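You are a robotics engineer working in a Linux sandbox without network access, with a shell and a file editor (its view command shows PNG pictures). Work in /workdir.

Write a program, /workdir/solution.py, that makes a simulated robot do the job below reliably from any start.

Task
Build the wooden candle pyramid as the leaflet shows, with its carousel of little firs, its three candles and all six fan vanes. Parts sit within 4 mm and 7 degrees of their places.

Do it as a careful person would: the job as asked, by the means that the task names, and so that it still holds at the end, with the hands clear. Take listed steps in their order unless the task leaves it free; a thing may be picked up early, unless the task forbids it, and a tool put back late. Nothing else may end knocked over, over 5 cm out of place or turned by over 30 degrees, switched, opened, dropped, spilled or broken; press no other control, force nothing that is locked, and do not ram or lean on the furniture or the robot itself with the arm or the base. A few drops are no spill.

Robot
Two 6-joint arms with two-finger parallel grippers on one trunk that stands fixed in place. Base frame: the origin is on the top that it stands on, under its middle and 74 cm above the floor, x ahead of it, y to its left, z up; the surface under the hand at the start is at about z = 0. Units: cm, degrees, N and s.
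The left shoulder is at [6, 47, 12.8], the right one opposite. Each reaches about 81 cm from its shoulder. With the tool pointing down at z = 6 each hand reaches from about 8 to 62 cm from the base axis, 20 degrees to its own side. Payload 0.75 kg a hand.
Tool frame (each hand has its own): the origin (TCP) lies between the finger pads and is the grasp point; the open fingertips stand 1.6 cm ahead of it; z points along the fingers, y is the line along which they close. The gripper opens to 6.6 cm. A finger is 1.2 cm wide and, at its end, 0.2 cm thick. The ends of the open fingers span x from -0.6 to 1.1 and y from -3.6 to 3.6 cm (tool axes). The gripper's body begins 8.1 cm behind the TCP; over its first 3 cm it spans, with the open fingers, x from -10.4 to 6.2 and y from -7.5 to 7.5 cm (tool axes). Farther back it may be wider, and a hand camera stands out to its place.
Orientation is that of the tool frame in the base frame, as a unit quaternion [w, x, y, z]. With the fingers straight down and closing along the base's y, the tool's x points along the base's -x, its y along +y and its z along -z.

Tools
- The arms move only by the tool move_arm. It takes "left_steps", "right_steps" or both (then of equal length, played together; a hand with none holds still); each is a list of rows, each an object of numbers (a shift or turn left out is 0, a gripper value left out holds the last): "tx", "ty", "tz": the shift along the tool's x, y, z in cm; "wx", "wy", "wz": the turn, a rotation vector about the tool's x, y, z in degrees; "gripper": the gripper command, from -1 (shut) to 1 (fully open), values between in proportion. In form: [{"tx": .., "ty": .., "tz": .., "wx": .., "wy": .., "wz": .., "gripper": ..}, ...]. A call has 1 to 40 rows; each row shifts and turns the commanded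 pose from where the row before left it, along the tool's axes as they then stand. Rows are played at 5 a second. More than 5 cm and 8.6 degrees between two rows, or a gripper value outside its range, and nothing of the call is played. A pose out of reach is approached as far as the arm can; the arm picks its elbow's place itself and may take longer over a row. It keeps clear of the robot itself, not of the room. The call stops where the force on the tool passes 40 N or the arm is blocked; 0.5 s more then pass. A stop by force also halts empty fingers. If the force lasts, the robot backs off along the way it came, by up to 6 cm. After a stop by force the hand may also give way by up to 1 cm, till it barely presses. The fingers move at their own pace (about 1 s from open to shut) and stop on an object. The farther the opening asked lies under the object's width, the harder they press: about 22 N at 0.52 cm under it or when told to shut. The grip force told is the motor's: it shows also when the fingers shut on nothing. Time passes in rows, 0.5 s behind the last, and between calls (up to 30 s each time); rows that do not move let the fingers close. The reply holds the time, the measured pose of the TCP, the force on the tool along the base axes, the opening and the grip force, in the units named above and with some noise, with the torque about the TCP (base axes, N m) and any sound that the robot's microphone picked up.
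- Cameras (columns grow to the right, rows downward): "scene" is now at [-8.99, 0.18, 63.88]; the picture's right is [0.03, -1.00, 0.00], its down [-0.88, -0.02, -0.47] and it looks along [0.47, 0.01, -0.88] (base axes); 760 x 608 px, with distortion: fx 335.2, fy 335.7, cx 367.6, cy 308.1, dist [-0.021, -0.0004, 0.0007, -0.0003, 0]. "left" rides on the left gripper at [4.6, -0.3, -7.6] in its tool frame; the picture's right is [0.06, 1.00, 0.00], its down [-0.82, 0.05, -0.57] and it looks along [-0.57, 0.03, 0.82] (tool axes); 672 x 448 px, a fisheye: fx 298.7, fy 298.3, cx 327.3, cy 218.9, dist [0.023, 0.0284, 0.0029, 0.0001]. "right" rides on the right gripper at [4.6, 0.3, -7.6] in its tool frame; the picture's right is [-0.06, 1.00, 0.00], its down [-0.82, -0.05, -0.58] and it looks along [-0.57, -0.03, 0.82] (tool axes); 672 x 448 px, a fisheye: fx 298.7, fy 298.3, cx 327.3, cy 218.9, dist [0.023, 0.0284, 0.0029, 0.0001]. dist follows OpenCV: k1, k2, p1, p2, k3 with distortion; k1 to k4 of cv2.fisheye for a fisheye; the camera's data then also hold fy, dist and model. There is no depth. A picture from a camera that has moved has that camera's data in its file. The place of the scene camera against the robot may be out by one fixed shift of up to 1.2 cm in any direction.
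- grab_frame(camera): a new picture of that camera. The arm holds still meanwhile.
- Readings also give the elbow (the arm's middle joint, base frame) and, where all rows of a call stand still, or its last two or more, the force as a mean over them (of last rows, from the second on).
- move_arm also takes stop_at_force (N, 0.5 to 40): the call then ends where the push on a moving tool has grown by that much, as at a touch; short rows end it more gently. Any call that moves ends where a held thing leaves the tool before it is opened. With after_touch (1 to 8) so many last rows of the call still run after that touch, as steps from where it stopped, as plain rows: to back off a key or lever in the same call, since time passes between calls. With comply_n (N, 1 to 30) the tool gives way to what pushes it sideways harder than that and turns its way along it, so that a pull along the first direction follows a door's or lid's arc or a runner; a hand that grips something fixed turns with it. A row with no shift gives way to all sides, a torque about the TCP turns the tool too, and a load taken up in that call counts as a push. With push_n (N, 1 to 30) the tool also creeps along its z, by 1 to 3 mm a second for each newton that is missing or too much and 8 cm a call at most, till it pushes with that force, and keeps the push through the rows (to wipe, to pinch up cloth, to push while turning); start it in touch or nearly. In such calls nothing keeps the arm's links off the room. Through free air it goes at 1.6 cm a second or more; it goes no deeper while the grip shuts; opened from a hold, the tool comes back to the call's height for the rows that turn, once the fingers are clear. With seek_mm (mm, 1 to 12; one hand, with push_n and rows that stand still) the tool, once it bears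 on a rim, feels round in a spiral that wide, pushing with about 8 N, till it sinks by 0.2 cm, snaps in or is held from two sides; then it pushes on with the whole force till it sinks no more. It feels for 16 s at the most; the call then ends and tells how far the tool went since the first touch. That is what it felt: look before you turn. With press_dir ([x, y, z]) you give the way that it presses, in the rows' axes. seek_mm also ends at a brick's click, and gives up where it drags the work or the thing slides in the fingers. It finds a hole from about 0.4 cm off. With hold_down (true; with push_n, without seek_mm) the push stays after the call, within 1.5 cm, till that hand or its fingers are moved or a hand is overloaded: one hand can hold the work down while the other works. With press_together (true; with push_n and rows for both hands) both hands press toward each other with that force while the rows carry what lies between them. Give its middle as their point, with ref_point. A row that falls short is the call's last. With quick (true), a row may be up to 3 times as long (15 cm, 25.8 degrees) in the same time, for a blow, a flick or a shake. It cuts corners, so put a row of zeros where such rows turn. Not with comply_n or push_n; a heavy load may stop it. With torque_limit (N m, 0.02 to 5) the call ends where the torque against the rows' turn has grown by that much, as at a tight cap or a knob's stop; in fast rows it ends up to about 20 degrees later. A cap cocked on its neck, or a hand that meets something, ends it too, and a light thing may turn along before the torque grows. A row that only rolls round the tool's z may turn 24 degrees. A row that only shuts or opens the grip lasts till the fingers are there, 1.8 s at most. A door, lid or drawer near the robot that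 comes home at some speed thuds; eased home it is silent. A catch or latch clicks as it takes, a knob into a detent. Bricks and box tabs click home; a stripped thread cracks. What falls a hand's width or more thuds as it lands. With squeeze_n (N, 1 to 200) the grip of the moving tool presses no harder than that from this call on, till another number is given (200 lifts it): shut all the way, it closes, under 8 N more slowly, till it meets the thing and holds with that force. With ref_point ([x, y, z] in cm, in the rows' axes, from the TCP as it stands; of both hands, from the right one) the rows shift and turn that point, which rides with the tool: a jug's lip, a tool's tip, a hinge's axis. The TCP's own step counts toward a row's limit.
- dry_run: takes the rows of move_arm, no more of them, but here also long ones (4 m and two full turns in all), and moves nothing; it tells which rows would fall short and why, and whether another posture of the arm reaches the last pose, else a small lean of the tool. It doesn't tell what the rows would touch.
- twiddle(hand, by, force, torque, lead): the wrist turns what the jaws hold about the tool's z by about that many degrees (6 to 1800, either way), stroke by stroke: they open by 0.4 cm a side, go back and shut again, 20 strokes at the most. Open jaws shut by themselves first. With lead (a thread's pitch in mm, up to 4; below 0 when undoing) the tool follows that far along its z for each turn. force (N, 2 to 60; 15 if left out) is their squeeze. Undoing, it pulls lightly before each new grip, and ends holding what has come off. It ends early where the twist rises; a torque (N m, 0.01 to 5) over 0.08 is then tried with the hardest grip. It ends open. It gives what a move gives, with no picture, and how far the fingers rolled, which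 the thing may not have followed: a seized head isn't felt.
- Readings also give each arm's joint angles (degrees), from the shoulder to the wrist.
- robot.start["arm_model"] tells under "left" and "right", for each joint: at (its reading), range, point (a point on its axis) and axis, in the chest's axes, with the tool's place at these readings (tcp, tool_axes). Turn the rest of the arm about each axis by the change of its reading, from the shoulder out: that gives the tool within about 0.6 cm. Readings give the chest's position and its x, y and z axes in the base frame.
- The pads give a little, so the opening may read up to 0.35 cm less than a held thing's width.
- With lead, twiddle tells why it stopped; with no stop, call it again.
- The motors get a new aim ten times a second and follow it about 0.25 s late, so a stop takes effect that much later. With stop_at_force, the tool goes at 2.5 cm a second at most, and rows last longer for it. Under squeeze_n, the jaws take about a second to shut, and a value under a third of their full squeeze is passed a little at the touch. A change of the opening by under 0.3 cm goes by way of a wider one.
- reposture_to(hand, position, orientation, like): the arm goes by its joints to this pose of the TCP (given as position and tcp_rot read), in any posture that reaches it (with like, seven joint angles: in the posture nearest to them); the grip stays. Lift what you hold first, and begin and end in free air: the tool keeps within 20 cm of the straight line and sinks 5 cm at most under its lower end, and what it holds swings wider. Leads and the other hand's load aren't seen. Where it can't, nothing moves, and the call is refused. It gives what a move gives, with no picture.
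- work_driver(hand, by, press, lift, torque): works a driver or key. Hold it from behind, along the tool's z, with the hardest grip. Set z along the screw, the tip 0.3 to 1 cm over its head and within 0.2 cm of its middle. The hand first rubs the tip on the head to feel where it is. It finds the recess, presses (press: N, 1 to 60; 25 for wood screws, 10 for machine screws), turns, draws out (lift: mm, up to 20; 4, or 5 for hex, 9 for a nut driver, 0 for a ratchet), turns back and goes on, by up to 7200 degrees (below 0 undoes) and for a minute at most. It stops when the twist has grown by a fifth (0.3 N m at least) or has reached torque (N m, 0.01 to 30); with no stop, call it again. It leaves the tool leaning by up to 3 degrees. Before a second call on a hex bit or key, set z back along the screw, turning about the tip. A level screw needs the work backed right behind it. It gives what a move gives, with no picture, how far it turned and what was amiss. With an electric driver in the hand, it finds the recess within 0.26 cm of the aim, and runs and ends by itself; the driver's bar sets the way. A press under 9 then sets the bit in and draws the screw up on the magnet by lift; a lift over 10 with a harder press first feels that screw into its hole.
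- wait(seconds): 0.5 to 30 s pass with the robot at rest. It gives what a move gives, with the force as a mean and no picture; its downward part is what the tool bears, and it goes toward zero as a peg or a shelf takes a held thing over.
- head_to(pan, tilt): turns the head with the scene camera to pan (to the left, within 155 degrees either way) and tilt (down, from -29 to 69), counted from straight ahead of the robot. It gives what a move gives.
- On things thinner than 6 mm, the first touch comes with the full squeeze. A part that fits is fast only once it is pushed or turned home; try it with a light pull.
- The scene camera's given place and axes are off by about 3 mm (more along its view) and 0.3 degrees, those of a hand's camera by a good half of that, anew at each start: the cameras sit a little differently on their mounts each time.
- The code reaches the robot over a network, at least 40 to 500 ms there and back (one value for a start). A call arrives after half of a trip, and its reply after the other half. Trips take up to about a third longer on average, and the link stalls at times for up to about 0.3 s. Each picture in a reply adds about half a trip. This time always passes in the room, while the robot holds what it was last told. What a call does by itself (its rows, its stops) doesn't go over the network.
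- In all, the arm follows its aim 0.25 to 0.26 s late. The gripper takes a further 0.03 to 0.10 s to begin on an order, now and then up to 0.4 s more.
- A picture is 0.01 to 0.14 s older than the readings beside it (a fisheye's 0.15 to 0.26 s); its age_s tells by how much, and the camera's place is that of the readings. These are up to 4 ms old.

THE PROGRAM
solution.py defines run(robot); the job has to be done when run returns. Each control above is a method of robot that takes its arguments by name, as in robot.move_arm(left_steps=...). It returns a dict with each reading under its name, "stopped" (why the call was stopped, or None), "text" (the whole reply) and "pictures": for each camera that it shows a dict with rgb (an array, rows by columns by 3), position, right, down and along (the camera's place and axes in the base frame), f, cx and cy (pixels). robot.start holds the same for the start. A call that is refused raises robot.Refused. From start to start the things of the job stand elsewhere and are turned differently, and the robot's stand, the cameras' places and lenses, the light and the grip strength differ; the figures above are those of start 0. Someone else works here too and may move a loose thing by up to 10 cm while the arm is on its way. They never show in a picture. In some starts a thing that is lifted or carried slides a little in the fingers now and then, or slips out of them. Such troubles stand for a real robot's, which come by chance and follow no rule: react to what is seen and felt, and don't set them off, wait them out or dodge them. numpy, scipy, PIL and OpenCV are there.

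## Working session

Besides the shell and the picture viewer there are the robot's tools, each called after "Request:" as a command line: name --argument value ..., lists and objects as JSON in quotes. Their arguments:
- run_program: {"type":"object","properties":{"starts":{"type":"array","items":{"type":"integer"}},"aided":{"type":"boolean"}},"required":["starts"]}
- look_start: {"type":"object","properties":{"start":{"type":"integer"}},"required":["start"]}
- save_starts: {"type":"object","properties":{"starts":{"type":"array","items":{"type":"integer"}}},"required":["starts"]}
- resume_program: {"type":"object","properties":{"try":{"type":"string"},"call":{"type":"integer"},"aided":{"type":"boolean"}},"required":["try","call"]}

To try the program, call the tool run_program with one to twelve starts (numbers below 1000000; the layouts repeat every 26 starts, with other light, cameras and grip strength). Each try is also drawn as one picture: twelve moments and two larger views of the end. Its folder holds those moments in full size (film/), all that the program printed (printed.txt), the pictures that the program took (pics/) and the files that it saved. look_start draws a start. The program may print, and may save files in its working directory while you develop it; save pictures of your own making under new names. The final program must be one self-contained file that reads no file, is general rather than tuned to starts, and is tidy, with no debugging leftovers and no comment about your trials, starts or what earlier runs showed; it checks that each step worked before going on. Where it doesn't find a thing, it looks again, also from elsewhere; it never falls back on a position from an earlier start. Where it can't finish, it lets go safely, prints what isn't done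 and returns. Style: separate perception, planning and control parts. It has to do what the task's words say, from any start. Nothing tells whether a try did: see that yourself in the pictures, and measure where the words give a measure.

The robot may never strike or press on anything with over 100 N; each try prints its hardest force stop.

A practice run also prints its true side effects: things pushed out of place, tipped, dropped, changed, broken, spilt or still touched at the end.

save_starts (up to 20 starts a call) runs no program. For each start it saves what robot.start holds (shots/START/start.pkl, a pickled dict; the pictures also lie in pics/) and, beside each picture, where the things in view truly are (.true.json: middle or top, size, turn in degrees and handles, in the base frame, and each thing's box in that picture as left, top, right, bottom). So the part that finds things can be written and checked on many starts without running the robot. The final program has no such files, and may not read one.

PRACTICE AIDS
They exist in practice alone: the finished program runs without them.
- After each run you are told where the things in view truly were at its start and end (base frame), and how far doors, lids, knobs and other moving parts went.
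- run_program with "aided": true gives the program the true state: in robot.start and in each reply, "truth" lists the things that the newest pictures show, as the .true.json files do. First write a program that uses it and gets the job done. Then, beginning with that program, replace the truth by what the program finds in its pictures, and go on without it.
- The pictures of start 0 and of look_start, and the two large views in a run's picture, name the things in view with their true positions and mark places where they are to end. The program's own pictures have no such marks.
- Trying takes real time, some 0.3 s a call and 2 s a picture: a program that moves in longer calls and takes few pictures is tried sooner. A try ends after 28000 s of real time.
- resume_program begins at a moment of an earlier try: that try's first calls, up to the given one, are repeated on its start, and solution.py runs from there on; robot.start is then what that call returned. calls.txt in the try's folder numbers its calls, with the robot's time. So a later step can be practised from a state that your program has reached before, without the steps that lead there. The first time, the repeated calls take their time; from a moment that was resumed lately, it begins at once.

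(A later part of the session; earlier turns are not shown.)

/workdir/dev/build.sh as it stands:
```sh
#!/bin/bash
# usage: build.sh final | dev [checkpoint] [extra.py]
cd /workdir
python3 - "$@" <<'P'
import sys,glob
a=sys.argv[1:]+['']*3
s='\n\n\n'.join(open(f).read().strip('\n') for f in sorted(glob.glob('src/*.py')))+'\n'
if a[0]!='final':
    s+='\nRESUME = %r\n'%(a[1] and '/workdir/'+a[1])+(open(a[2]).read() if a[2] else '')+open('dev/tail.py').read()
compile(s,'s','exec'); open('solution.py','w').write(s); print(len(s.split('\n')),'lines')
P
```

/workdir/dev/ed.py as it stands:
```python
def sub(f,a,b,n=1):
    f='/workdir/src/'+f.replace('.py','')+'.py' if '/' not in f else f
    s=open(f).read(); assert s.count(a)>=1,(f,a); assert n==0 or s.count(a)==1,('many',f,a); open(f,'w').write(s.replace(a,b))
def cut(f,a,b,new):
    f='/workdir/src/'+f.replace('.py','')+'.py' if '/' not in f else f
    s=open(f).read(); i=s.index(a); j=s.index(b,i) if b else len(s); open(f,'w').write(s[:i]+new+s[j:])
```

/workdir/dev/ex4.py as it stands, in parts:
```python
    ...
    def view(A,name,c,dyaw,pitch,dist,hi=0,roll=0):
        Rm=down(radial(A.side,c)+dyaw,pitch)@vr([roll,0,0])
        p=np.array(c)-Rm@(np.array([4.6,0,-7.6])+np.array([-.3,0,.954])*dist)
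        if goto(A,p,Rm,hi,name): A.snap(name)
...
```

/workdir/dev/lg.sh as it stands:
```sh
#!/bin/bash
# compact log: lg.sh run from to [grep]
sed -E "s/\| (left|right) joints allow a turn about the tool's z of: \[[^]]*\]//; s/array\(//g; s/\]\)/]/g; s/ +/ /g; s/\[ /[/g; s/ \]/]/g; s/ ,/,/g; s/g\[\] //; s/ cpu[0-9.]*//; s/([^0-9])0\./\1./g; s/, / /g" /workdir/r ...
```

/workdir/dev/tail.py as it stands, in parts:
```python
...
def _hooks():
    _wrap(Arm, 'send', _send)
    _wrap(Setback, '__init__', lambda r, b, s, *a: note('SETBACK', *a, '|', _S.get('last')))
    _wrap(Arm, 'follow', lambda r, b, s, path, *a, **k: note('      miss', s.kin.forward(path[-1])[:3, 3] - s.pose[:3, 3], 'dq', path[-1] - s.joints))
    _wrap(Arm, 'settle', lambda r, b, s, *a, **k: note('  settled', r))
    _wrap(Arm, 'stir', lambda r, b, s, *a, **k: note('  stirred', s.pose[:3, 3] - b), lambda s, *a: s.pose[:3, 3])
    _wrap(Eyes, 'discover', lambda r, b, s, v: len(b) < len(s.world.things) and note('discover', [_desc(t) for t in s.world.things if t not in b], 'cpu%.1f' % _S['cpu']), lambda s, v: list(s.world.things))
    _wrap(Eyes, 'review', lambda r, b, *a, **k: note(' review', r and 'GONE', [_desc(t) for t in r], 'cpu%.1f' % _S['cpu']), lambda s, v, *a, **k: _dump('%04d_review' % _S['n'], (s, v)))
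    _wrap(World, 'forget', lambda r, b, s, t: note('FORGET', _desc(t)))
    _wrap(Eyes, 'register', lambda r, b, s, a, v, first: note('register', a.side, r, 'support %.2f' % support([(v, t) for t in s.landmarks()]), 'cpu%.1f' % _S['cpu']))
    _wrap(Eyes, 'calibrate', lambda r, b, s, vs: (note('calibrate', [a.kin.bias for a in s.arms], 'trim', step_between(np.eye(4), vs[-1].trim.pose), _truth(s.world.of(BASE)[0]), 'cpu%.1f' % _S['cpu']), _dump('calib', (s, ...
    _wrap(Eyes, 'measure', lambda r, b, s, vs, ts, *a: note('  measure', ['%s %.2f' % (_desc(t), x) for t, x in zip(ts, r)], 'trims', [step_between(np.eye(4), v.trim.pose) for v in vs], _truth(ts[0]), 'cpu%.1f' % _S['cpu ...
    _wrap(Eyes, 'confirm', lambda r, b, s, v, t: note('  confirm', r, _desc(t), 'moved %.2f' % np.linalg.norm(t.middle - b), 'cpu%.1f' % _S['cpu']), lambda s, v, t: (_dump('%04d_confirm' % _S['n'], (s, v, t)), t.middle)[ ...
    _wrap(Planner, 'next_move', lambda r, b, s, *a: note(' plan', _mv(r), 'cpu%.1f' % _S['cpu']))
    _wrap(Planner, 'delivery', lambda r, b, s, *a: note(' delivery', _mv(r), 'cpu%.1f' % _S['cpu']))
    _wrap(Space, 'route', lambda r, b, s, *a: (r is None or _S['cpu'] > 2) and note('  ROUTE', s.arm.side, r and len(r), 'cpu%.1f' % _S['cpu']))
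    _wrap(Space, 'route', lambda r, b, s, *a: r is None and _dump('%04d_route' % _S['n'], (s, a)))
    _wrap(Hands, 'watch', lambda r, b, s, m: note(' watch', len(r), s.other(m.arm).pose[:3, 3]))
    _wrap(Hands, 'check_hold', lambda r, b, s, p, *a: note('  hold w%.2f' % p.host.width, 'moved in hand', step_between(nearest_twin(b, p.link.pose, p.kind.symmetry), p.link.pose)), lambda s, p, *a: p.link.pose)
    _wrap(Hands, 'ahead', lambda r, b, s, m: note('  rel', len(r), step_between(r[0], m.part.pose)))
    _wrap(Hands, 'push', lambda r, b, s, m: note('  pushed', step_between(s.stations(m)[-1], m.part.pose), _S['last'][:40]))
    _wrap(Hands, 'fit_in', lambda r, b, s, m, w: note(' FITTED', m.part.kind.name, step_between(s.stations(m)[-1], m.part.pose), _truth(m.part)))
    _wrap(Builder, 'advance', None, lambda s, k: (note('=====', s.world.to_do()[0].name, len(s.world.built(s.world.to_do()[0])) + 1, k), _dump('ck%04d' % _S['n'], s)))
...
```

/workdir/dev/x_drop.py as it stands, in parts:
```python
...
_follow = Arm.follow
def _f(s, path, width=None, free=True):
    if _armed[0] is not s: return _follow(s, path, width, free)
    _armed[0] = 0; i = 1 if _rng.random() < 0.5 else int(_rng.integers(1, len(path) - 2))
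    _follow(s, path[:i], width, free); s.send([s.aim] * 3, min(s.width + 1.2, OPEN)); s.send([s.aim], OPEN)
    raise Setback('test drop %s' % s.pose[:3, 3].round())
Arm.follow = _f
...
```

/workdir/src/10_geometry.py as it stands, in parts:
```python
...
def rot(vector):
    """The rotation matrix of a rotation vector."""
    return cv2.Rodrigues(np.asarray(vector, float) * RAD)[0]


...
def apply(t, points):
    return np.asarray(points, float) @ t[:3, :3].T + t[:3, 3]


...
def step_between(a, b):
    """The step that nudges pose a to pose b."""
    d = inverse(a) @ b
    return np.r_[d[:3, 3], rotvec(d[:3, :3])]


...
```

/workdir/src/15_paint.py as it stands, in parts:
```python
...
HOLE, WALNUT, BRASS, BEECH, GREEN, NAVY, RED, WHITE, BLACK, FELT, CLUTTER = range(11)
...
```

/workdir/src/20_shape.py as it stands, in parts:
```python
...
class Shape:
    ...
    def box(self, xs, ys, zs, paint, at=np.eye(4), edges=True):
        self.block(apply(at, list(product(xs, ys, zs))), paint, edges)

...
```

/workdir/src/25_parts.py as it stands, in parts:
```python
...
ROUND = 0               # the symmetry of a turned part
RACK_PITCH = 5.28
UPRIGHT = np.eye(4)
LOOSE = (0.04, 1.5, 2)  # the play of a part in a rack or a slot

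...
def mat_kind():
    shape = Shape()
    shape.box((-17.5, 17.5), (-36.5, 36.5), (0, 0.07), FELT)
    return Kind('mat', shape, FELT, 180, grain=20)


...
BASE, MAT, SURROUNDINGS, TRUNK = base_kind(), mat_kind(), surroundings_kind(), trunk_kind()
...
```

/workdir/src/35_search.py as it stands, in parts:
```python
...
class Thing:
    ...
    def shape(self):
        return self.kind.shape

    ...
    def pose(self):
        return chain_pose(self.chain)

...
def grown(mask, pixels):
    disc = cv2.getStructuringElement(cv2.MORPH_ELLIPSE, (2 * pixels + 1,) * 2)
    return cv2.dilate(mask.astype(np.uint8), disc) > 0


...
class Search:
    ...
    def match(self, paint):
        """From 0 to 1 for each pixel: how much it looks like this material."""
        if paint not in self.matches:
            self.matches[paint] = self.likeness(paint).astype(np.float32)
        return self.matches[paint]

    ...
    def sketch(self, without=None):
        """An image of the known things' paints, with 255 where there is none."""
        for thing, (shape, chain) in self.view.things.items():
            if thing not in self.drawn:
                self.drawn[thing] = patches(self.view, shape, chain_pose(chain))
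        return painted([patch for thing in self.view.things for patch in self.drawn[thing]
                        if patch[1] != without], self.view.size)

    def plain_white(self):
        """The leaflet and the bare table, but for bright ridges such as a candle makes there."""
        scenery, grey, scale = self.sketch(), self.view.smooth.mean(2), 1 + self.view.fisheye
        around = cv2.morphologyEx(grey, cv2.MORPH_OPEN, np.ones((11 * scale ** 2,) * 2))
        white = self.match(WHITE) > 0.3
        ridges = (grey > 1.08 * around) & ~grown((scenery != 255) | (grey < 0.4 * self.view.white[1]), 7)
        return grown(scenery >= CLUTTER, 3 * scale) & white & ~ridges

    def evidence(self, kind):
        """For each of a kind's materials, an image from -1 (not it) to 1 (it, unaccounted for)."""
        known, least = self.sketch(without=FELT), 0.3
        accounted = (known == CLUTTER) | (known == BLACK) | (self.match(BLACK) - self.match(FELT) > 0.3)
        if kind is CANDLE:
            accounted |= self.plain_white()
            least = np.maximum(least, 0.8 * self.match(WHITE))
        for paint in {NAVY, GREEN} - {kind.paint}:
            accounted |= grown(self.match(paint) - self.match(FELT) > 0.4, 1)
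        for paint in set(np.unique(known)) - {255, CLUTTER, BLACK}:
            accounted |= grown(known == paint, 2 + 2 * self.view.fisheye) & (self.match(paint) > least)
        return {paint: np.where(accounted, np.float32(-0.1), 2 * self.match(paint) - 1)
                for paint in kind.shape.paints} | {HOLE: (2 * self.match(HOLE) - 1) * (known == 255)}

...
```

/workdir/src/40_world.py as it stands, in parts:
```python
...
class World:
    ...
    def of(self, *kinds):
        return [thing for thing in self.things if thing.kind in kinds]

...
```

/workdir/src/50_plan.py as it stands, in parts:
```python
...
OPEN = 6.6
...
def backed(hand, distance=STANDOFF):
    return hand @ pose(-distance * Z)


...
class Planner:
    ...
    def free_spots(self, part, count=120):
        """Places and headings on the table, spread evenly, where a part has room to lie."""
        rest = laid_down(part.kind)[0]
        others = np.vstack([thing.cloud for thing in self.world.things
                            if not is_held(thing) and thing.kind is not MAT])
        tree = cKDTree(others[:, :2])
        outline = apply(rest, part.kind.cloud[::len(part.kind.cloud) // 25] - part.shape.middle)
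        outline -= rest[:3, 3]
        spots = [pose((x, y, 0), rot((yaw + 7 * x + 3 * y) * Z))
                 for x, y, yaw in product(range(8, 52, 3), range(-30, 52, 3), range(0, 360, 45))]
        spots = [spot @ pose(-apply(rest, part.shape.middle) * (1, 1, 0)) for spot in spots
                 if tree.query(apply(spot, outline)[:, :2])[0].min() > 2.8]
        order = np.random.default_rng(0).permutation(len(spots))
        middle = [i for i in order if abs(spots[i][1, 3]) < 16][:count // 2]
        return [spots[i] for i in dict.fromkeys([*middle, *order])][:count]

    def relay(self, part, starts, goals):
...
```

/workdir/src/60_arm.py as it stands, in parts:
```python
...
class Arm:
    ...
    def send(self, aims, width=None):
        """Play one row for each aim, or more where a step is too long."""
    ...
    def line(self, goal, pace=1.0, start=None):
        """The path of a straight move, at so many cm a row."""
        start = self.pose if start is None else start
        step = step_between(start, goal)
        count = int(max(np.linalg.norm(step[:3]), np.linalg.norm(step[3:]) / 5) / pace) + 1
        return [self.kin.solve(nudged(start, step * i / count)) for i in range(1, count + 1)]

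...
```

```bash
cd /workdir/dev; cat > e.py <<'E'
from ed import *
cut('35_search','''        scenery, grey, scale = self.sketch()''','''    def evidence(self, kind):''','''        scenery, grey, white = self.sketch(), self.view.smooth.mean(2), self.match(WHITE) > 0.3
        patch = np.ones((50, 50) if self.view.fisheye else (12, 12))
        around, broad = (cv2.morphologyEx(image, cv2.MORPH_OPEN, patch) for image in (grey, white * 1.0))
        ridges = (grey > 1.08 * around) & ~grown((scenery != 255) | (grey < 0.4 * self.view.white[1]), 9)
        return (grown(scenery >= CLUTTER, 4) | grown(broad, 12)) & white & ~ridges

''')
cut('50_plan','''        spots = [pose((x, y, 0), rot((yaw + 7 * x + 3 * y) * Z))''','''        order = np.random''','''        spots = [pose((x, y, 0), rot((yaw + 7 * x + 3 * y) * Z))
                 for x, y, yaw in product(range(8, 52, 3), range(-30, 52, 3), range(0, 360, 45))]
        spots = [spot for spot in spots if tree.query(apply(spot, outline)[:, :2])[0].min() > 2.8]
        for mat in self.world.of(MAT) if part.kind.paint == WHITE else ():      # where it shows best
            spots = [spot for spot in spots
                     if (np.abs(step_between(mat.pose, spot)[:2]) < MAT_HALF - 4).all()] or spots
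        spots = [spot @ pose(-apply(rest, part.shape.middle) * (1, 1, 0)) for spot in spots]
''')
sub('25_parts','''    shape.box((-17.5, 17.5), (-36.5, 36.5), (0, 0.07), FELT)''','''    shape.box(*zip(-MAT_HALF, MAT_HALF), (0, 0.07), FELT)''')
sub('25_parts','''RACK_PITCH = 5.28
''','''RACK_PITCH = 5.28
MAT_HALF = np.array([17.5, 36.5])
''')
sub('/workdir/dev/x_drop.py','''s.send([s.aim], OPEN)
''','''s.send([s.aim], OPEN); _follow(s, s.line(backed(s.pose, 4)))
''')
E
python3 e.py; export K=candle; (OMP_NUM_THREADS=1 python3 t53.py 260 261  > /tmp/o1 2>&1 &  OMP_NUM_THREADS=1 python3 t53.py 265 270 > /tmp/o2 2>&1; wait); cat /tmp/o1 /tmp/o2; (OMP_NUM_THREADS=1 python3 mock.py 3 8 > /tmp/o1 2>&1 &  OMP_NUM_THREADS=1 python3 mock.py 9 7 > /tmp/o2 2>&1; wait); cat /tmp/o1 /tmp/o2; ls t*.py | tr '\n' ' '; head -3 t3*.py t4*.py | grep -E '^#|==>' | tr '\n' ' ' | cut -c1-1500
```

```text
260 candle [455] H1 p0.93/1.1 | H2 p1.00/1.1 | H0 f0.93/0.5 p0.78/0.7 | h0 f1.29/0.4 p0.96/1.0 | h1 f1.32/[21. -2.] p1.27/0.4 | h0 f1.05/0.3 p0.83/0.6 | h2 p0.82/2.6 | h0 f1.01/[21.  2.] f0.77/[19. 15.] | h0 f1.31/[21. 15.] | h2 f1.08/[-3. -8.] p0.93/3.7 | h2 p1.33/3.6 f0.80/[-1. -7.]
261 candle [463] H2 p1.06/2.1 | H0 f1.22/2.7 f0.75/0.3 | H2 p1.05/2.2 | H2 f1.11/2.7 | H2 | h0 f1.40/0.2 | h2 s1.39/1.7 p1.26/0.3 | h1 s1.39/1.8 p1.31/0.4 | h1 p1.07/0.6 | h0 f1.14/[20. -6.] | h0 f1.30/[20. 18.] f0.92/[ 56. -22.]
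265 candle [604] H1 p1.15/[43. 23.] | H1 p1.21/[42. 23.] | H1 p1.16/[42. 23.] | H1 f1.17/[40. 22.] | h0 f1.24/[40. 22.] | h1 s1.32/[41. 22.] f1.16/[20. -1.] | h0 s1.09/[41. 22.] | h1 f0.85/[20.  5.] | h0 f1.09/[20.  1.] | h0 f1.08/[ 56. -21.] f0.77/[22. 21.] | h1 f1.29/[42. 26.] f0.99/[-4. -7.]
270 candle [355] H1 f1.84/0.7 | H1 f1.84/0.7 | H1 f1.84/0.6 | H1 f1.66/0.5 | h0 f1.65/0.5 | h1 f1.82/0.5 f1.02/[ 21. -15.] | h0 f1.78/0.5 | h1 f1.83/0.6 | h0 f1.34/[21. 19.] f0.89/[20. -1.] | h1 f0.92/[ 57. -21.] | h1 f1.39/0.7 f1.01/[-3. -7.]
3 true todo ['spindle', 'disc', 'fir', 'pillar', 'yoke', 'candle', 'hub', 'vane'] pics 11 cpu 3 Traceback (most recent call last):;   File "<string>", line 94, in run;   File "/workdir/src/80_job.py", line 140, in run;     if persevere(builder.prepare):;        ~~~~~~~~~^^^^^^^^^^^^^^^^^;   File "/workdir/src/80_job.py", line 131, in persevere;     step();     ~~~~^^;   File "/workdir/src/80_job.py", line 50, in prepare;     self.world.forget(*self.world.loose(DISC, FIR, VANE))   # the head 
8 true todo ['spindle', 'disc', 'fir', 'pillar', 'yoke', 'candle', 'hub', 'vane'] pics 11 cpu 3 Traceback (most recent call last):;   File "<string>", line 94, in run;   File "/workdir/src/80_job.py", line 140, in run;     if persevere(builder.prepare):;        ~~~~~~~~~^^^^^^^^^^^^^^^^^;   File "/workdir/src/80_job.py", line 131, in persevere;     step();     ~~~~^^;   File "/workdir/src/80_job.py", line 50, in prepare;     self.world.forget(*self.world.loose(DISC, FIR, VANE))   # the head 
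9 true todo ['spindle', 'disc', 'fir', 'pillar', 'yoke', 'candle', 'hub', 'vane'] pics 11 cpu 3 Traceback (most recent call last):;   File "<string>", line 94, in run;   File "/workdir/src/80_job.py", line 140, in run;     if persevere(builder.prepare):;        ~~~~~~~~~^^^^^^^^^^^^^^^^^;   File "/workdir/src/80_job.py", line 131, in persevere;     step();     ~~~~^^;   File "/workdir/src/80_job.py", line 50, in prepare;     self.world.forget(*self.world.loose(DISC, FIR, VANE))   # the head 
7 true todo ['spindle', 'disc', 'fir', 'pillar', 'yoke', 'candle', 'hub', 'vane'] pics 11 cpu 3 Traceback (most recent call last):;   File "<string>", line 94, in run;   File "/workdir/src/80_job.py", line 140, in run;     if persevere(builder.prepare):;        ~~~~~~~~~^^^^^^^^^^^^^^^^^;   File "/workdir/src/80_job.py", line 131, in persevere;     step();     ~~~~^^;   File "/workdir/src/80_job.py", line 50, in prepare;     self.world.forget(*self.world.loose(DISC, FIR, VANE))   # the head 
t1.py t10.py t11.py t12.py t13.py t14.py t15.py t16.py t17.py t18.py t19.py t2.py t20.py t21.py t22.py t23.py t24.py t25.py t26.py t27.py t28.py t29.py t3.py t30.py t31.py t32.py t4.py t40.py t41.py t42.py t43.py t44.py t45.py t46.py t47.py t4b.py t5.py t50.py t51.py t52.py t53.py t54.py t55.py t6.py t7.py t8.py t9.py tail.py ==> t3.py <== ==> t30.py <== ==> t31.py <== ==> t32.py <== ==> t4.py <== ==> t40.py <== ==> t41.py <== ==> t42.py <== ==> t43.py <== ==> t44.py <== ==> t45.py <== ==> t46.py <== ==> t47.py <== ==> t4b.py <== 
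```

```bash
cd /workdir/dev; sed -i "s/lambda r, b, s, t: note('FORGET', _desc(t)))/lambda r, b, s, *ts: [note('FORGET', _desc(t)) for t in ts])/" tail.py; ./lg.sh 015_start260 455 999 review | cut -c2-4 | head -11 | tr '\n' ' '; ./lg.sh 015_start261 463 999 review | cut -c2-4 | head -11 | tr '\n' ' '; A=($(./lg.sh 015_start260 455 999 review | cut -c2-4 | head -11)); B=($(./lg.sh 015_start261 463 999 review | cut -c2-4 | head -11)); OMP_NUM_THREADS=1 python3 t54.py "[(260,${A[4]},'candle',(21,-2,.7)),(260,${A[8]},'candle',(21,15,.7)),(260,${A[9]},'candle',(-3,-8,.7)),(261,${B[10]},'candle',(56,-22,.7)),(261,463,'candle',(47.8,20.8,2.7))]" > /dev/null
```

```text
455 457 459 461 463 465 467 470 472 474 476 463 465 469 471 473 475 477 479 481 484 486 
```

View /tmp/a.png

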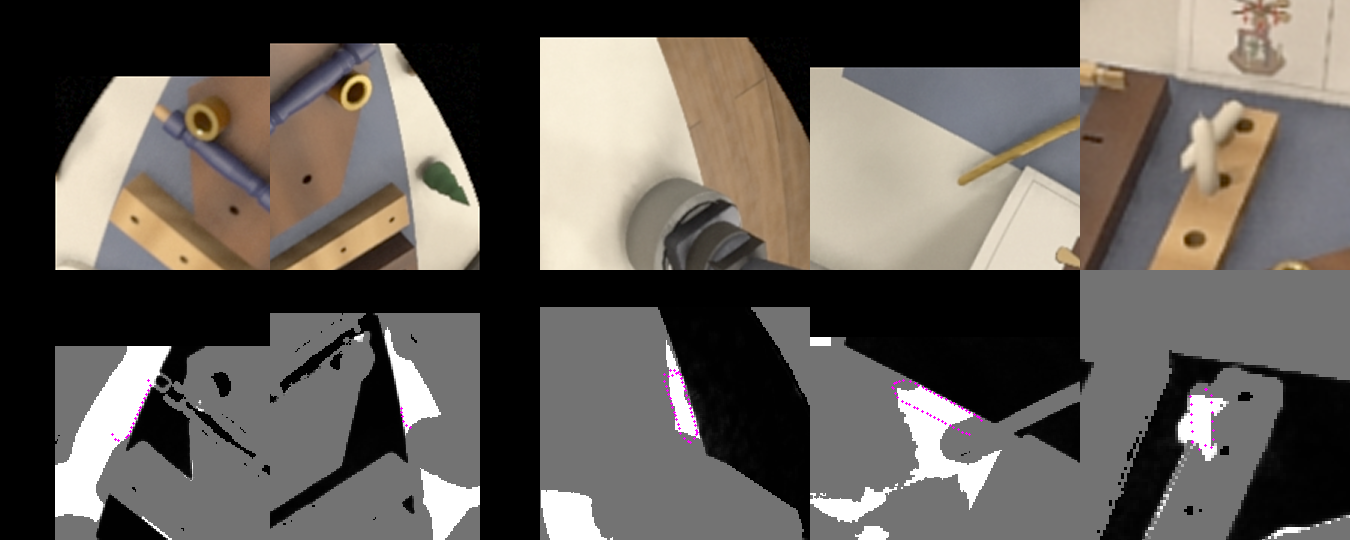

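```bash
cd /workdir/dev; cat > e.py <<'E'
from ed import *
cut('35_search','''        scenery, grey, white = self.sketch()''','''    def evidence(self, kind):''','''        scenery, grey = self.sketch(), self.view.smooth.mean(2)
        patch = np.ones((50, 50) if self.view.fisheye else (12, 12))
        relief = grey / (cv2.morphologyEx(grey, cv2.MORPH_OPEN, patch) + 1)
        ridges = (relief > 1.09) & (relief < 1.5) & ~grown((scenery != 255) | (self.match(WHITE) < 0.1), 7)
        return grown(scenery >= CLUTTER, 3 + 3 * self.view.fisheye) & (self.match(WHITE) > 0.3) & ~ridges

''')
E
python3 e.py; export K=candle; (OMP_NUM_THREADS=1 python3 t53.py 260 261  > /tmp/o1 2>&1 &  OMP_NUM_THREADS=1 python3 t53.py 265 270 > /tmp/o2 2>&1; wait); cat /tmp/o1 /tmp/o2; OMP_NUM_THREADS=1 python3 t54.py "[('016_start261',285,'candle',(13.9,-6.1,.7)),('016_start269',216,'candle',(11.4,-17.4,.7))]" | cut -c1-150; python3 dbg.py 016_start261 275 281 269:212 size=400 pad=40; (OMP_NUM_THREADS=1 python3 mock.py 3 8 > /tmp/o1 2>&1 &  OMP_NUM_THREADS=1 python3 mock.py 9 7 > /tmp/o2 2>&1; wait); cat /tmp/o1 /tmp/o2
```

```text
260 candle [455] H1 p0.93/1.1 | H2 p0.79/1.5 p0.75/2.6 | H0 f0.93/0.5 p0.78/0.7 | h0 f1.29/0.4 p0.96/1.0 | h0 p1.27/0.4 f1.27/0.3 | h0 f1.05/0.3 p0.83/0.6 | h2 p0.82/2.6 | h0 | h0 | h2 f1.01/2.2 | h2 p1.22/3.5
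261 candle [463] H1 p1.28/0.4 | H1 p1.25/0.4 | H1 p1.29/0.4 | H1 p1.29/0.5 | H0 p1.21/0.4 f0.76/0.3 | h0 f1.40/0.2 | h2 s1.39/1.7 p1.26/0.3 | h1 s1.40/1.8 p1.29/0.4 | h0 f1.02/0.3 | h0 | h0
265 candle [604] H1 p1.15/[43. 23.] | H1 p1.21/[42. 23.] | H1 p1.16/[42. 23.] | H1 f1.17/[40. 22.] | h0 f1.24/[40. 22.] | h1 s1.32/[41. 22.] p0.79/0.5 | h0 s1.09/[41. 22.] | h1 | h0 | h0 | h1 p1.28/[42. 27.]
270 candle [355] H1 f1.84/0.7 | H1 f1.84/0.7 | H1 f1.84/0.6 | H1 f1.66/0.5 f0.77/[56. 27.] | h0 f1.65/0.5 | h1 f1.82/0.5 | h0 f1.78/0.5 | h1 f1.83/0.6 | h0 f0.72/[ 76. -26.] | h1 | h1 f1.39/0.7
016_start261 285 candle (13.9, -6.1, 0.7) seeds [(array([13., -6.,  1.]), array([ 7., 17.]))]
     [14.08 -6.19  0.7 ] [-0.97  0.23  0.  ] f 0.80 e0.40 c0.40 odd0
     [13.96 -6.12  0.7 ] [ 0.97 -0.26  0.  ] f 0.78 e0.39 c0.39 odd0
     [12.05 -5.65  3.25] [ 0. -0.  1.] f 0.71 e0.36 c0.47 odd1
016_start269 216 candle (11.4, -17.4, 0.7) seeds [(array([ 10., -18.,   1.]), array([10., 20.]))]
     [ 10.59 -17.75   0.7 ] [ 0.94  0.33 -0.  ] f 0.81 e0.24 c0.45 odd0
     [ 10.61 -17.81   0.7 ] [0.95 0.31 0.  ] f 0.80 e0.35 c0.45 odd0
275 True
281 True
212 True
3 true todo [] pics 207 cpu 153 The pyramid is built.; calls 469 t 674.1000000000014; 
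8 true todo [] pics 207 cpu 166 The pyramid is built.; calls 475 t 720.5000000000022; 
7 true todo [] pics 207 cpu 161 The pyramid is built.; calls 470 t 688.4000000000017; 
9 true todo [] pics 207 cpu 165 The pyramid is built.; calls 468 t 689.4000000000017; 
```

View /tmp/a.png

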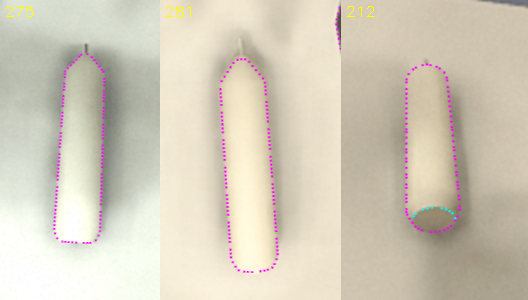

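```bash
cd /workdir/dev; sed 's/> 1500/> 2400/' x_drop.py > x_d1.py; echo "_CHANCE = {SPINDLE: 0, PILLAR: 0.25, CANDLE: 0.4}" >> x_d1.py; cd ..; dev/build.sh dev "" dev/x_d1.py
```

```text
2788 lines
```

Request:
run_program --starts '[267,273,275,276,277,279,280,281]' --aided true

```text
start 267: the program ran to its end; ended at 1465 s after 670 calls; force stops 0; side effects: none; picture: runs/017_start267/film.png
truly, at the start (base frame, cm): pyramid base middle [28.8, 10.5, 1.8], turned -90.0 degrees; spindle middle [28.9, -5.0, 9.4], turned -94.0 degrees; carousel disc middle [17.3, -15.5, 1.4], turned -84.0 degrees; three-armed yoke middle [34.4, -19.5, 1.4], turned -95.0 degrees; fan hub middle [44.4, 0.7, 2.4], turned -179.0 degrees; little fir middle [13.5, 21.4, 2.7], turned -54.0 degrees; pillar middle [12.9, -3.8, 7.4], turned -94.0 degrees; pyramid candle middle [35.5, 26.5, 3.9], turned -90.0 degrees; little fir middle [30.6, 30.6, 2.3], turned 122.0 degrees; pillar middle [18.2, -4.2, 7.4], turned -94.0 degrees; pyramid candle middle [40.8, 26.5, 3.9], turned -90.0 degrees; little fir middle [10.8, 28.8, 2.7], turned -72.0 degrees; pillar middle [23.5, -4.5, 7.4], turned -94.0 degrees; pyramid candle middle [46.1, 26.5, 3.9], turned -90.0 degrees; fan vane middle [19.8, 40.7, 2.6], turned 94.0 degrees; fan vane middle [2.0, 29.8, 0.7], turned 132.0 degrees
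truly, at the end (base frame, cm): pyramid base middle [28.8, 10.5, 1.8], turned -90.0 degrees; spindle middle [28.8, 10.5, 9.2], turned -158.0 degrees; carousel disc middle [28.8, 10.5, 4.8], turned 148.0 degrees; three-armed yoke middle [28.0, 11.9, 12.9], turned 30.0 degrees; fan hub middle [28.8, 10.6, 18.4], turned 151.0 degrees; little fir middle [30.3, 7.7, 6.6], turned -49.0 degrees; pillar middle [25.5, 4.8, 6.8], turned -27.0 degrees; pyramid candle middle [20.5, 10.5, 5.3], turned -89.0 degrees; little fir middle [30.5, 13.2, 6.6], turned -37.0 degrees; pillar middle [25.5, 16.2, 6.8], turned 149.0 degrees; pyramid candle middle [33.0, 17.7, 5.3], turned 151.0 degrees; little fir middle [25.7, 10.6, 6.6], turned 117.0 degrees; pillar middle [35.4, 10.5, 6.8], turned -148.0 degrees; pyramid candle middle [33.0, 3.4, 5.3], turned 13.0 degrees; fan vane middle [34.6, 7.3, 18.4], turned -29.0 degrees; fan vane middle [23.1, 13.8, 18.4], turned 151.0 degrees
== spindle ok 58s
Setback: test drop [ 22. -18.   9.]
== disc ok 104s
Setback: test drop [ 9. 26.  8.]
== fir ok 243s
== pillar ok 186s
Setback: test drop [ 31. -17.   8.]
== yoke ok 91s
Setback: test drop [16. 18. 36.]
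== candle ok 239s
Setback: test drop [40. -2. 27.]
== hub ok 75s
Setback: test drop [35. 23. 27.]
Setback: stopped in row 29 (left hand): the held thing left the tool; the commanded pose is now the measured one
== vane ok 376s
The pyramid is built.
calls 670 t 1464.8

start 273: the program ran to its end; ended at 1469 s after 643 calls; force stops 0; side effects: none; picture: runs/017_start273/film.png
truly, at the start (base frame, cm): pyramid base middle [32.4, 3.7, 1.8], turned -90.0 degrees; spindle middle [49.0, -12.6, 9.4], turned -98.0 degrees; carousel disc middle [20.5, -18.8, 1.4], turned 159.0 degrees; three-armed yoke middle [40.8, -23.8, 1.4], turned -1.0 degrees; fan hub middle [53.0, -20.5, 2.4], turned 15.0 degrees; little fir middle [16.4, -2.8, 2.7], turned 21.0 degrees; pillar middle [33.1, -10.1, 7.4], turned -98.0 degrees; pyramid candle middle [39.9, 21.9, 3.9], turned -91.0 degrees; little fir middle [50.6, -4.5, 2.7], turned 78.0 degrees; pillar middle [38.4, -10.9, 7.4], turned -98.0 degrees; pyramid candle middle [45.2, 21.9, 3.9], turned -91.0 degrees; little fir middle [45.5, 17.4, 2.7], turned 2.0 degrees; pillar middle [43.6, -11.7, 7.4], turned -98.0 degrees; pyramid candle middle [50.5, 21.8, 3.9], turned -91.0 degrees; fan vane middle [5.5, 29.3, 0.7], turned 126.0 degrees; fan vane middle [27.7, 35.5, 0.7], turned 159.0 degrees
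truly, at the end (base frame, cm): pyramid base middle [32.4, 3.7, 1.8], turned -90.0 degrees; spindle middle [32.4, 3.7, 9.2], turned -143.0 degrees; carousel disc middle [32.4, 3.7, 4.8], turned 34.0 degrees; three-armed yoke middle [31.6, 5.1, 12.9], turned 30.0 degrees; fan hub middle [32.4, 3.6, 18.4], turned 27.0 degrees; little fir middle [34.2, 1.1, 6.6], turned 44.0 degrees; pyramid candle middle [24.2, 3.7, 5.3], turned -51.0 degrees; little fir middle [29.3, 3.4, 6.6], turned 100.0 degrees; pillar middle [29.2, 9.4, 6.8], turned -110.0 degrees; pyramid candle middle [36.5, -3.5, 5.3], turned -110.0 degrees; little fir middle [33.8, 6.5, 6.6], turned 50.0 degrees; pillar middle [29.1, -2.0, 6.8], turned 171.0 degrees; pyramid candle middle [36.7, 10.8, 5.3], turned 159.0 degrees; fan vane middle [32.0, -3.0, 18.3], turned -93.0 degrees; fan vane middle [32.7, 10.2, 18.4], turned 87.0 degrees; fan vane middle [26.5, 0.6, 18.3], turned -153.0 degrees
== spindle ok 66s
Setback: test drop [ 21. -16.  10.]
== disc ok 119s
Setback: test drop [40. 14. 11.]
== fir ok 266s
== pillar ok 179s
Setback: test drop [ 39. -25.  10.]
== yoke ok 94s
== candle ok 152s
Setback: test drop [ 52. -22.   9.]
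== hub ok 80s
Setback: test drop [37.  7. 25.]
Setback: the vane is not where it was
== vane ok 416s
The pyramid is built.
calls 643 t 1468.8

start 275: the program ran to its end; ended at 1273 s after 623 calls; force stops 0; side effects: none; picture: runs/017_start275/film.png
truly, at the start (base frame, cm): pyramid base middle [34.7, 7.9, 1.8], turned -87.0 degrees; spindle middle [39.4, -8.1, 9.4], turned -81.0 degrees; carousel disc middle [12.3, -11.0, 1.4], turned 120.0 degrees; three-armed yoke middle [43.5, -23.9, 1.4], turned -75.0 degrees; fan hub middle [47.8, -10.7, 2.4], turned -85.0 degrees; little fir middle [24.2, 44.1, 2.7], turned -152.0 degrees; pillar middle [23.5, -10.6, 7.4], turned -81.0 degrees; pyramid candle middle [40.4, 21.5, 3.9], turned -90.0 degrees; little fir middle [17.6, 10.0, 2.7], turned 108.0 degrees; pillar middle [28.7, -9.7, 7.4], turned -81.0 degrees; pyramid candle middle [45.7, 21.5, 3.9], turned -90.0 degrees; little fir middle [20.0, 4.3, 2.7], turned -89.0 degrees; pillar middle [33.9, -8.9, 7.4], turned -81.0 degrees; pyramid candle middle [51.0, 21.5, 3.9], turned -90.0 degrees; fan vane middle [12.9, 32.2, 0.7], turned 137.0 degrees; fan vane middle [30.0, 37.9, 2.6], turned 90.0 degrees
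truly, at the end (base frame, cm): pyramid base middle [34.7, 7.9, 1.8], turned -87.0 degrees; spindle middle [34.7, 7.9, 9.2], turned -161.0 degrees; carousel disc middle [34.7, 7.9, 4.8], turned 147.0 degrees; three-armed yoke middle [39.7, -3.3, 1.5], turned 111.0 degrees; fan hub middle [34.7, 7.9, 18.4], turned -149.0 degrees; little fir middle [36.4, 10.6, 6.6], turned 168.0 degrees; pillar middle [31.1, 13.4, 6.8], turned -127.0 degrees; pyramid candle middle [26.5, 7.4, 5.3], turned -86.0 degrees; little fir middle [31.6, 8.1, 6.6], turned 100.0 degrees; pillar middle [31.8, 2.0, 6.8], turned -96.0 degrees; pyramid candle middle [38.5, 15.3, 5.3], turned -137.0 degrees; little fir middle [36.2, 5.1, 6.6], turned 0.0 degrees; pillar middle [41.3, 8.3, 6.8], turned -176.0 degrees; pyramid candle middle [39.3, 1.0, 5.3], turned -76.0 degrees; fan vane middle [40.4, 11.3, 18.4], turned 31.0 degrees; fan vane middle [40.5, 4.6, 18.4], turned -29.0 degrees
== spindle ok 58s
Setback: test drop [ 11. -11.   9.]
== disc ok 88s
Setback: test drop [18.  3.  9.]
== fir ok 220s
== pillar ok 148s
Setback: test drop [34. -3. 29.]
Setback: the fingers missed the yoke
Setback: the fingers missed the yoke
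Setback: the fingers missed the yoke
Setback: the fingers missed the yoke
Setback: the fingers missed the yoke
== yoke FAILED 138s
== candle ok 130s
Setback: test drop [ 48. -12.   8.]
== hub ok 76s
Setback: test drop [14. 28.  8.]
== vane ok 323s
Not fitted: 1 x yoke
calls 623 t 1273.0

start 276: the program ran to its end; ended at 1668 s after 740 calls; force stops 0; side effects: none; picture: runs/017_start276/film.png
truly, at the start (base frame, cm): pyramid base middle [33.8, 5.5, 1.8], turned -90.0 degrees; spindle middle [45.4, -9.1, 9.4], turned -90.0 degrees; carousel disc middle [15.6, -18.1, 1.4], turned -92.0 degrees; three-armed yoke middle [43.3, -22.9, 1.4], turned -67.0 degrees; fan hub middle [50.4, 7.5, 2.4], turned 98.0 degrees; little fir middle [18.7, 5.6, 2.7], turned -66.0 degrees; pillar middle [29.4, -8.9, 7.4], turned -90.0 degrees; pyramid candle middle [39.4, 22.5, 3.9], turned -84.0 degrees; little fir middle [16.0, 11.5, 2.7], turned 138.0 degrees; pillar middle [34.7, -8.9, 7.4], turned -90.0 degrees; pyramid candle middle [44.6, 23.0, 3.9], turned -84.0 degrees; little fir middle [29.3, 16.3, 2.0], turned -116.0 degrees; pillar middle [40.0, -8.9, 7.4], turned -90.0 degrees; pyramid candle middle [49.9, 23.5, 3.9], turned -84.0 degrees; fan vane middle [24.5, 35.4, 2.6], turned 90.0 degrees; fan vane middle [29.8, 35.4, 2.6], turned 90.0 degrees
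truly, at the end (base frame, cm): pyramid base middle [33.9, 5.5, 1.8], turned -90.0 degrees; spindle middle [33.9, 5.5, 9.2], turned -152.0 degrees; carousel disc middle [33.8, 5.5, 4.8], turned -92.0 degrees; three-armed yoke middle [35.5, 5.5, 12.9], turned -90.0 degrees; fan hub middle [33.9, 5.6, 18.4], turned -138.0 degrees; little fir middle [30.7, 5.6, 6.6], turned -73.0 degrees; pillar middle [30.6, 11.2, 6.8], turned -72.0 degrees; pyramid candle middle [25.6, 5.5, 5.3], turned -54.0 degrees; little fir middle [35.6, 8.2, 6.6], turned -140.0 degrees; pillar middle [30.5, -0.2, 6.8], turned -149.0 degrees; little fir middle [35.4, 2.7, 6.6], turned 116.0 degrees; pyramid candle middle [38.1, 12.7, 5.3], turned -157.0 degrees; fan vane middle [32.6, 12.0, 18.4], turned 102.0 degrees; fan vane middle [27.6, 7.6, 18.4], turned 162.0 degrees; fan vane middle [35.3, -0.9, 18.4], turned -78.0 degrees; fan vane middle [29.0, 1.1, 18.5], turned -138.0 degrees
== spindle ok 60s
Setback: test drop [18. -7. 14.]
== disc ok 111s
Setback: test drop [40.  4. 16.]
== fir ok 316s
Setback: test drop [33. -7. 17.]
== pillar ok 212s
Setback: test drop [ 41. -24.   9.]
== yoke ok 94s
Setback: test drop [44. 23. 15.]
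== candle ok 262s
Setback: test drop [45. 12. 27.]
== hub ok 89s
Setback: test drop [48. 33. 15.]
== vane ok 428s
The pyramid is built.
calls 740 t 1667.6

start 277: the program ran to its end; ended at 1416 s after 653 calls; force stops 0; side effects: none; picture: runs/017_start277/film.png
truly, at the start (base frame, cm): pyramid base middle [34.4, 4.8, 1.8], turned -90.0 degrees; spindle middle [36.3, -8.5, 9.4], turned -89.0 degrees; carousel disc middle [17.4, -19.2, 1.4], turned 43.0 degrees; three-armed yoke middle [43.2, -20.7, 1.4], turned -173.0 degrees; fan hub middle [44.6, -9.2, 2.4], turned 0.0 degrees; little fir middle [49.4, 12.8, 2.7], turned -120.0 degrees; pillar middle [20.3, -8.5, 7.4], turned -89.0 degrees; pyramid candle middle [40.5, 21.5, 3.9], turned -90.0 degrees; little fir middle [20.4, 17.9, 2.7], turned 73.0 degrees; pillar middle [25.6, -8.5, 7.4], turned -89.0 degrees; pyramid candle middle [45.8, 21.5, 3.9], turned -90.0 degrees; little fir middle [50.1, 2.9, 2.7], turned -26.0 degrees; pillar middle [30.9, -8.5, 7.4], turned -89.0 degrees; pyramid candle middle [51.1, 21.5, 3.9], turned -90.0 degrees; fan vane middle [26.7, 40.9, 0.7], turned 105.0 degrees; fan vane middle [11.0, 31.5, 0.7], turned -167.0 degrees
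truly, at the end (base frame, cm): pyramid base middle [34.5, 4.8, 1.8], turned -90.0 degrees; spindle middle [34.5, 4.8, 9.2], turned -157.0 degrees; carousel disc middle [34.5, 4.8, 4.8], turned -95.0 degrees; three-armed yoke middle [33.7, 3.4, 12.9], turned 151.0 degrees; fan hub middle [34.5, 4.8, 18.4], turned -29.0 degrees; little fir middle [36.3, 7.4, 6.6], turned 66.0 degrees; pillar middle [31.1, 10.5, 6.8], turned -120.0 degrees; pyramid candle middle [38.7, -2.4, 5.3], turned -99.0 degrees; little fir middle [31.3, 5.1, 6.6], turned 41.0 degrees; pillar middle [31.3, -0.9, 6.8], turned -139.0 degrees; pyramid candle middle [26.2, 4.7, 5.3], turned -99.0 degrees; little fir middle [35.8, 1.9, 6.6], turned 55.0 degrees; pillar middle [41.1, 4.9, 6.8], turned -19.0 degrees; pyramid candle middle [38.6, 12.0, 5.3], turned -170.0 degrees; fan vane middle [40.3, 1.6, 18.4], turned -29.0 degrees; fan vane middle [34.4, 11.5, 18.4], turned 91.0 degrees
== spindle ok 58s
Setback: test drop [ 22. -22.   9.]
== disc ok 108s
Setback: test drop [47. 13.  8.]
== fir ok 243s
== pillar ok 162s
Setback: test drop [ 43. -21.  17.]
== yoke ok 86s
== candle ok 157s
Setback: test drop [ 46. -11.   9.]
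== hub ok 82s
Setback: test drop [28. 34. 25.]
== vane ok 424s
The pyramid is built.
calls 653 t 1415.9

start 279: the program ran to its end; ended at 1381 s after 705 calls; force stops 0; side effects: none; picture: runs/017_start279/film.png
truly, at the start (base frame, cm): pyramid base middle [25.4, 6.8, 1.8], turned -83.0 degrees; spindle middle [37.1, -10.8, 9.4], turned -91.0 degrees; carousel disc middle [4.0, -16.1, 1.4], turned -47.0 degrees; three-armed yoke middle [29.3, -21.4, 1.4], turned -174.0 degrees; fan hub middle [41.8, -18.7, 2.4], turned -79.0 degrees; little fir middle [11.3, 30.2, 2.7], turned 27.0 degrees; pillar middle [21.0, -10.4, 7.4], turned -91.0 degrees; pyramid candle middle [29.5, 23.1, 3.9], turned -92.0 degrees; little fir middle [9.8, 16.5, 2.7], turned 37.0 degrees; pillar middle [26.3, -10.5, 7.4], turned -91.0 degrees; pyramid candle middle [34.8, 22.9, 3.9], turned -92.0 degrees; little fir middle [14.3, 36.7, 2.7], turned -164.0 degrees; pillar middle [31.6, -10.6, 7.4], turned -91.0 degrees; pyramid candle middle [40.1, 22.7, 3.9], turned -92.0 degrees; fan vane middle [19.5, 38.1, 2.6], turned 90.0 degrees; fan vane middle [24.8, 38.1, 2.6], turned 90.0 degrees
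truly, at the end (base frame, cm): pyramid base middle [25.4, 6.7, 1.8], turned -83.0 degrees; spindle middle [25.6, 6.7, 9.2], turned -140.0 degrees; carousel disc middle [25.5, 6.7, 4.8], turned 153.0 degrees; three-armed yoke middle [28.3, -3.6, 1.7], turned -171.0 degrees; fan hub middle [25.8, 6.5, 18.4], turned -30.0 degrees; little fir middle [22.3, 6.5, 6.6], turned -93.0 degrees; pillar middle [21.5, 12.0, 6.8], turned -150.0 degrees; pyramid candle middle [28.8, 14.3, 5.3], turned -153.0 degrees; little fir middle [27.2, 4.1, 6.6], turned 46.0 degrees; pillar middle [22.8, 0.7, 6.8], turned -102.0 degrees; pyramid candle middle [30.4, 0.1, 5.3], turned -120.0 degrees; little fir middle [27.0, 9.6, 6.6], turned -11.0 degrees; pillar middle [32.0, 7.5, 6.8], turned -4.0 degrees; pyramid candle middle [17.2, 5.8, 5.3], turned -83.0 degrees; fan vane middle [31.6, 9.9, 18.3], turned 30.0 degrees; fan vane middle [25.9, -0.1, 18.3], turned -90.0 degrees
== spindle ok 47s
Setback: test drop [  7. -16.   8.]
== disc ok 104s
Setback: test drop [15. 28.  9.]
== fir ok 248s
== pillar ok 148s
Setback: test drop [30. -8. 26.]
Setback: the fingers missed the yoke
Setback: the fingers missed the yoke
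Setback: the fingers missed the yoke
Setback: the fingers missed the yoke
Setback: the fingers missed the yoke
== yoke FAILED 147s
== candle ok 142s
Setback: test drop [33. -2. 24.]
== hub ok 143s
Setback: test drop [31. 16. 22.]
Setback: the vane is far from where it was meant to be
== vane ok 316s
Not fitted: 1 x yoke
calls 705 t 1381.2

start 280: the program ran to its end; ended at 1525 s after 677 calls; force stops 0; side effects: none; picture: runs/017_start280/film.png
truly, at the start (base frame, cm): pyramid base middle [40.4, 6.1, 1.8], turned -176.0 degrees; spindle middle [41.4, -10.6, 9.4], turned -90.0 degrees; carousel disc middle [18.1, -21.9, 1.4], turned -12.0 degrees; three-armed yoke middle [46.1, -25.7, 1.4], turned 90.0 degrees; fan hub middle [32.8, -23.3, 2.4], turned 116.0 degrees; little fir middle [16.3, 4.6, 2.7], turned 17.0 degrees; pillar middle [25.4, -10.5, 7.4], turned -90.0 degrees; pyramid candle middle [40.5, 21.5, 3.9], turned -90.0 degrees; little fir middle [43.3, 44.8, 2.7], turned -93.0 degrees; pillar middle [30.7, -10.5, 7.4], turned -90.0 degrees; pyramid candle middle [45.8, 21.5, 3.9], turned -90.0 degrees; little fir middle [19.3, 43.2, 2.7], turned -147.0 degrees; pillar middle [36.0, -10.5, 7.4], turned -90.0 degrees; pyramid candle middle [51.1, 21.5, 3.9], turned -90.0 degrees; fan vane middle [11.1, 18.6, 0.7], turned 108.0 degrees; fan vane middle [12.2, 32.1, 0.7], turned 136.0 degrees
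truly, at the end (base frame, cm): pyramid base middle [40.5, 6.2, 1.8], turned -176.0 degrees; spindle middle [40.5, 6.2, 9.2], turned -160.0 degrees; carousel disc middle [40.6, 6.2, 4.8], turned 35.0 degrees; three-armed yoke middle [39.1, 7.0, 12.9], turned 64.0 degrees; fan hub middle [40.6, 6.2, 18.4], turned -151.0 degrees; little fir middle [42.3, 3.6, 6.6], turned 44.0 degrees; pillar middle [34.6, 9.2, 6.8], turned 80.0 degrees; pyramid candle middle [48.0, 2.6, 5.3], turned 173.0 degrees; little fir middle [42.0, 9.1, 6.6], turned -135.0 degrees; pillar middle [46.0, 9.9, 6.8], turned -149.0 degrees; pyramid candle middle [33.7, 1.6, 5.3], turned -68.0 degrees; little fir middle [37.4, 6.0, 6.6], turned 75.0 degrees; pillar middle [41.0, -0.3, 6.8], turned -117.0 degrees; pyramid candle middle [40.0, 14.5, 5.3], turned -156.0 degrees; fan vane middle [40.7, 12.8, 18.4], turned 89.0 degrees; fan vane middle [46.2, 2.7, 18.4], turned -31.0 degrees
== spindle ok 53s
Setback: test drop [ 15. -21.  28.]
== disc ok 84s
Setback: test drop [19.  1.  9.]
== fir ok 255s
Setback: test drop [31.  1. 21.]
Setback: the pillar cannot be taken as it lies
Setback: the fingers missed the pillar
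Setback: the pillar is not where it was
== pillar ok 326s
Setback: test drop [ 47. -23.  10.]
Setback: the yoke is not where it was
== yoke ok 97s
== candle ok 195s
Setback: test drop [ 36. -24.   7.]
== hub ok 69s
Setback: the vane is far from where it was meant to be
Setback: test drop [26. 13. 26.]
== vane ok 358s
The pyramid is built.
calls 677 t 1524.7

start 281: the program ran to its end; ended at 1430 s after 756 calls; force stops 0; side effects: none; picture: runs/017_start281/film.png
truly, at the start (base frame, cm): pyramid base middle [33.8, 5.5, 1.8], turned -90.0 degrees; spindle middle [37.9, -8.9, 9.4], turned -85.0 degrees; carousel disc middle [10.0, -15.8, 1.4], turned -137.0 degrees; three-armed yoke middle [39.5, -22.9, 1.4], turned -82.0 degrees; fan hub middle [54.2, -21.4, 2.4], turned 5.0 degrees; little fir middle [19.7, 1.1, 2.7], turned 47.0 degrees; pillar middle [21.8, -10.1, 7.4], turned -85.0 degrees; pyramid candle middle [40.1, 19.4, 3.9], turned -88.0 degrees; little fir middle [47.8, 4.9, 2.7], turned -16.0 degrees; pillar middle [27.1, -9.7, 7.4], turned -85.0 degrees; pyramid candle middle [45.4, 19.6, 3.9], turned -88.0 degrees; little fir middle [59.1, 36.1, 2.7], turned -162.0 degrees; pillar middle [32.4, -9.2, 7.4], turned -85.0 degrees; pyramid candle middle [50.7, 19.7, 3.9], turned -88.0 degrees; fan vane middle [24.5, 35.4, 2.6], turned 90.0 degrees; fan vane middle [14.3, 11.2, 0.7], turned -110.0 degrees
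truly, at the end (base frame, cm): pyramid base middle [33.9, 5.5, 1.8], turned -90.0 degrees; spindle middle [33.8, 5.5, 9.2], turned -158.0 degrees; carousel disc middle [33.9, 5.5, 4.8], turned -85.0 degrees; three-armed yoke middle [35.5, 5.6, 12.9], turned -90.0 degrees; fan hub middle [33.7, 5.6, 18.4], turned -29.0 degrees; little fir middle [32.0, 3.3, 5.5], turned 159.0 degrees; pillar middle [30.6, 11.2, 6.8], turned -121.0 degrees; pyramid candle middle [38.0, 12.7, 5.3], turned 160.0 degrees; little fir middle [35.2, 8.4, 6.6], turned -1.0 degrees; pillar middle [30.5, -0.2, 6.8], turned -105.0 degrees; pyramid candle middle [38.0, -1.6, 5.3], turned -19.0 degrees; little fir middle [30.6, 5.3, 6.6], turned 174.0 degrees; pyramid candle middle [25.6, 5.5, 5.3], turned -101.0 degrees; fan vane middle [28.1, 2.2, 18.3], turned -149.0 degrees; fan vane middle [8.9, 19.5, 1.1], turned -69.0 degrees; fan vane middle [27.9, 8.8, 18.0], turned 151.0 degrees
== spindle ok 52s
Setback: test drop [  8. -14.  13.]
== disc ok 81s
Setback: test drop [22.  6. 12.]
== fir ok 196s
== pillar ok 139s
Setback: test drop [30. -4. 34.]
Setback: the yoke is not where it was
Setback: stopped in row 8 (right hand): the held thing left the tool; the commanded pose is now the measured one
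== yoke ok 189s
Setback: test drop [44. 20. 14.]
== candle ok 168s
Setback: test drop [38. -2. 26.]
== hub ok 64s
Setback: test drop [27. 18. 42.]
Setback: a fir is not in its place
== vane FAILED 452s
Not fitted: 1 x fir, 1 x vane
calls 756 t 1430.0
```

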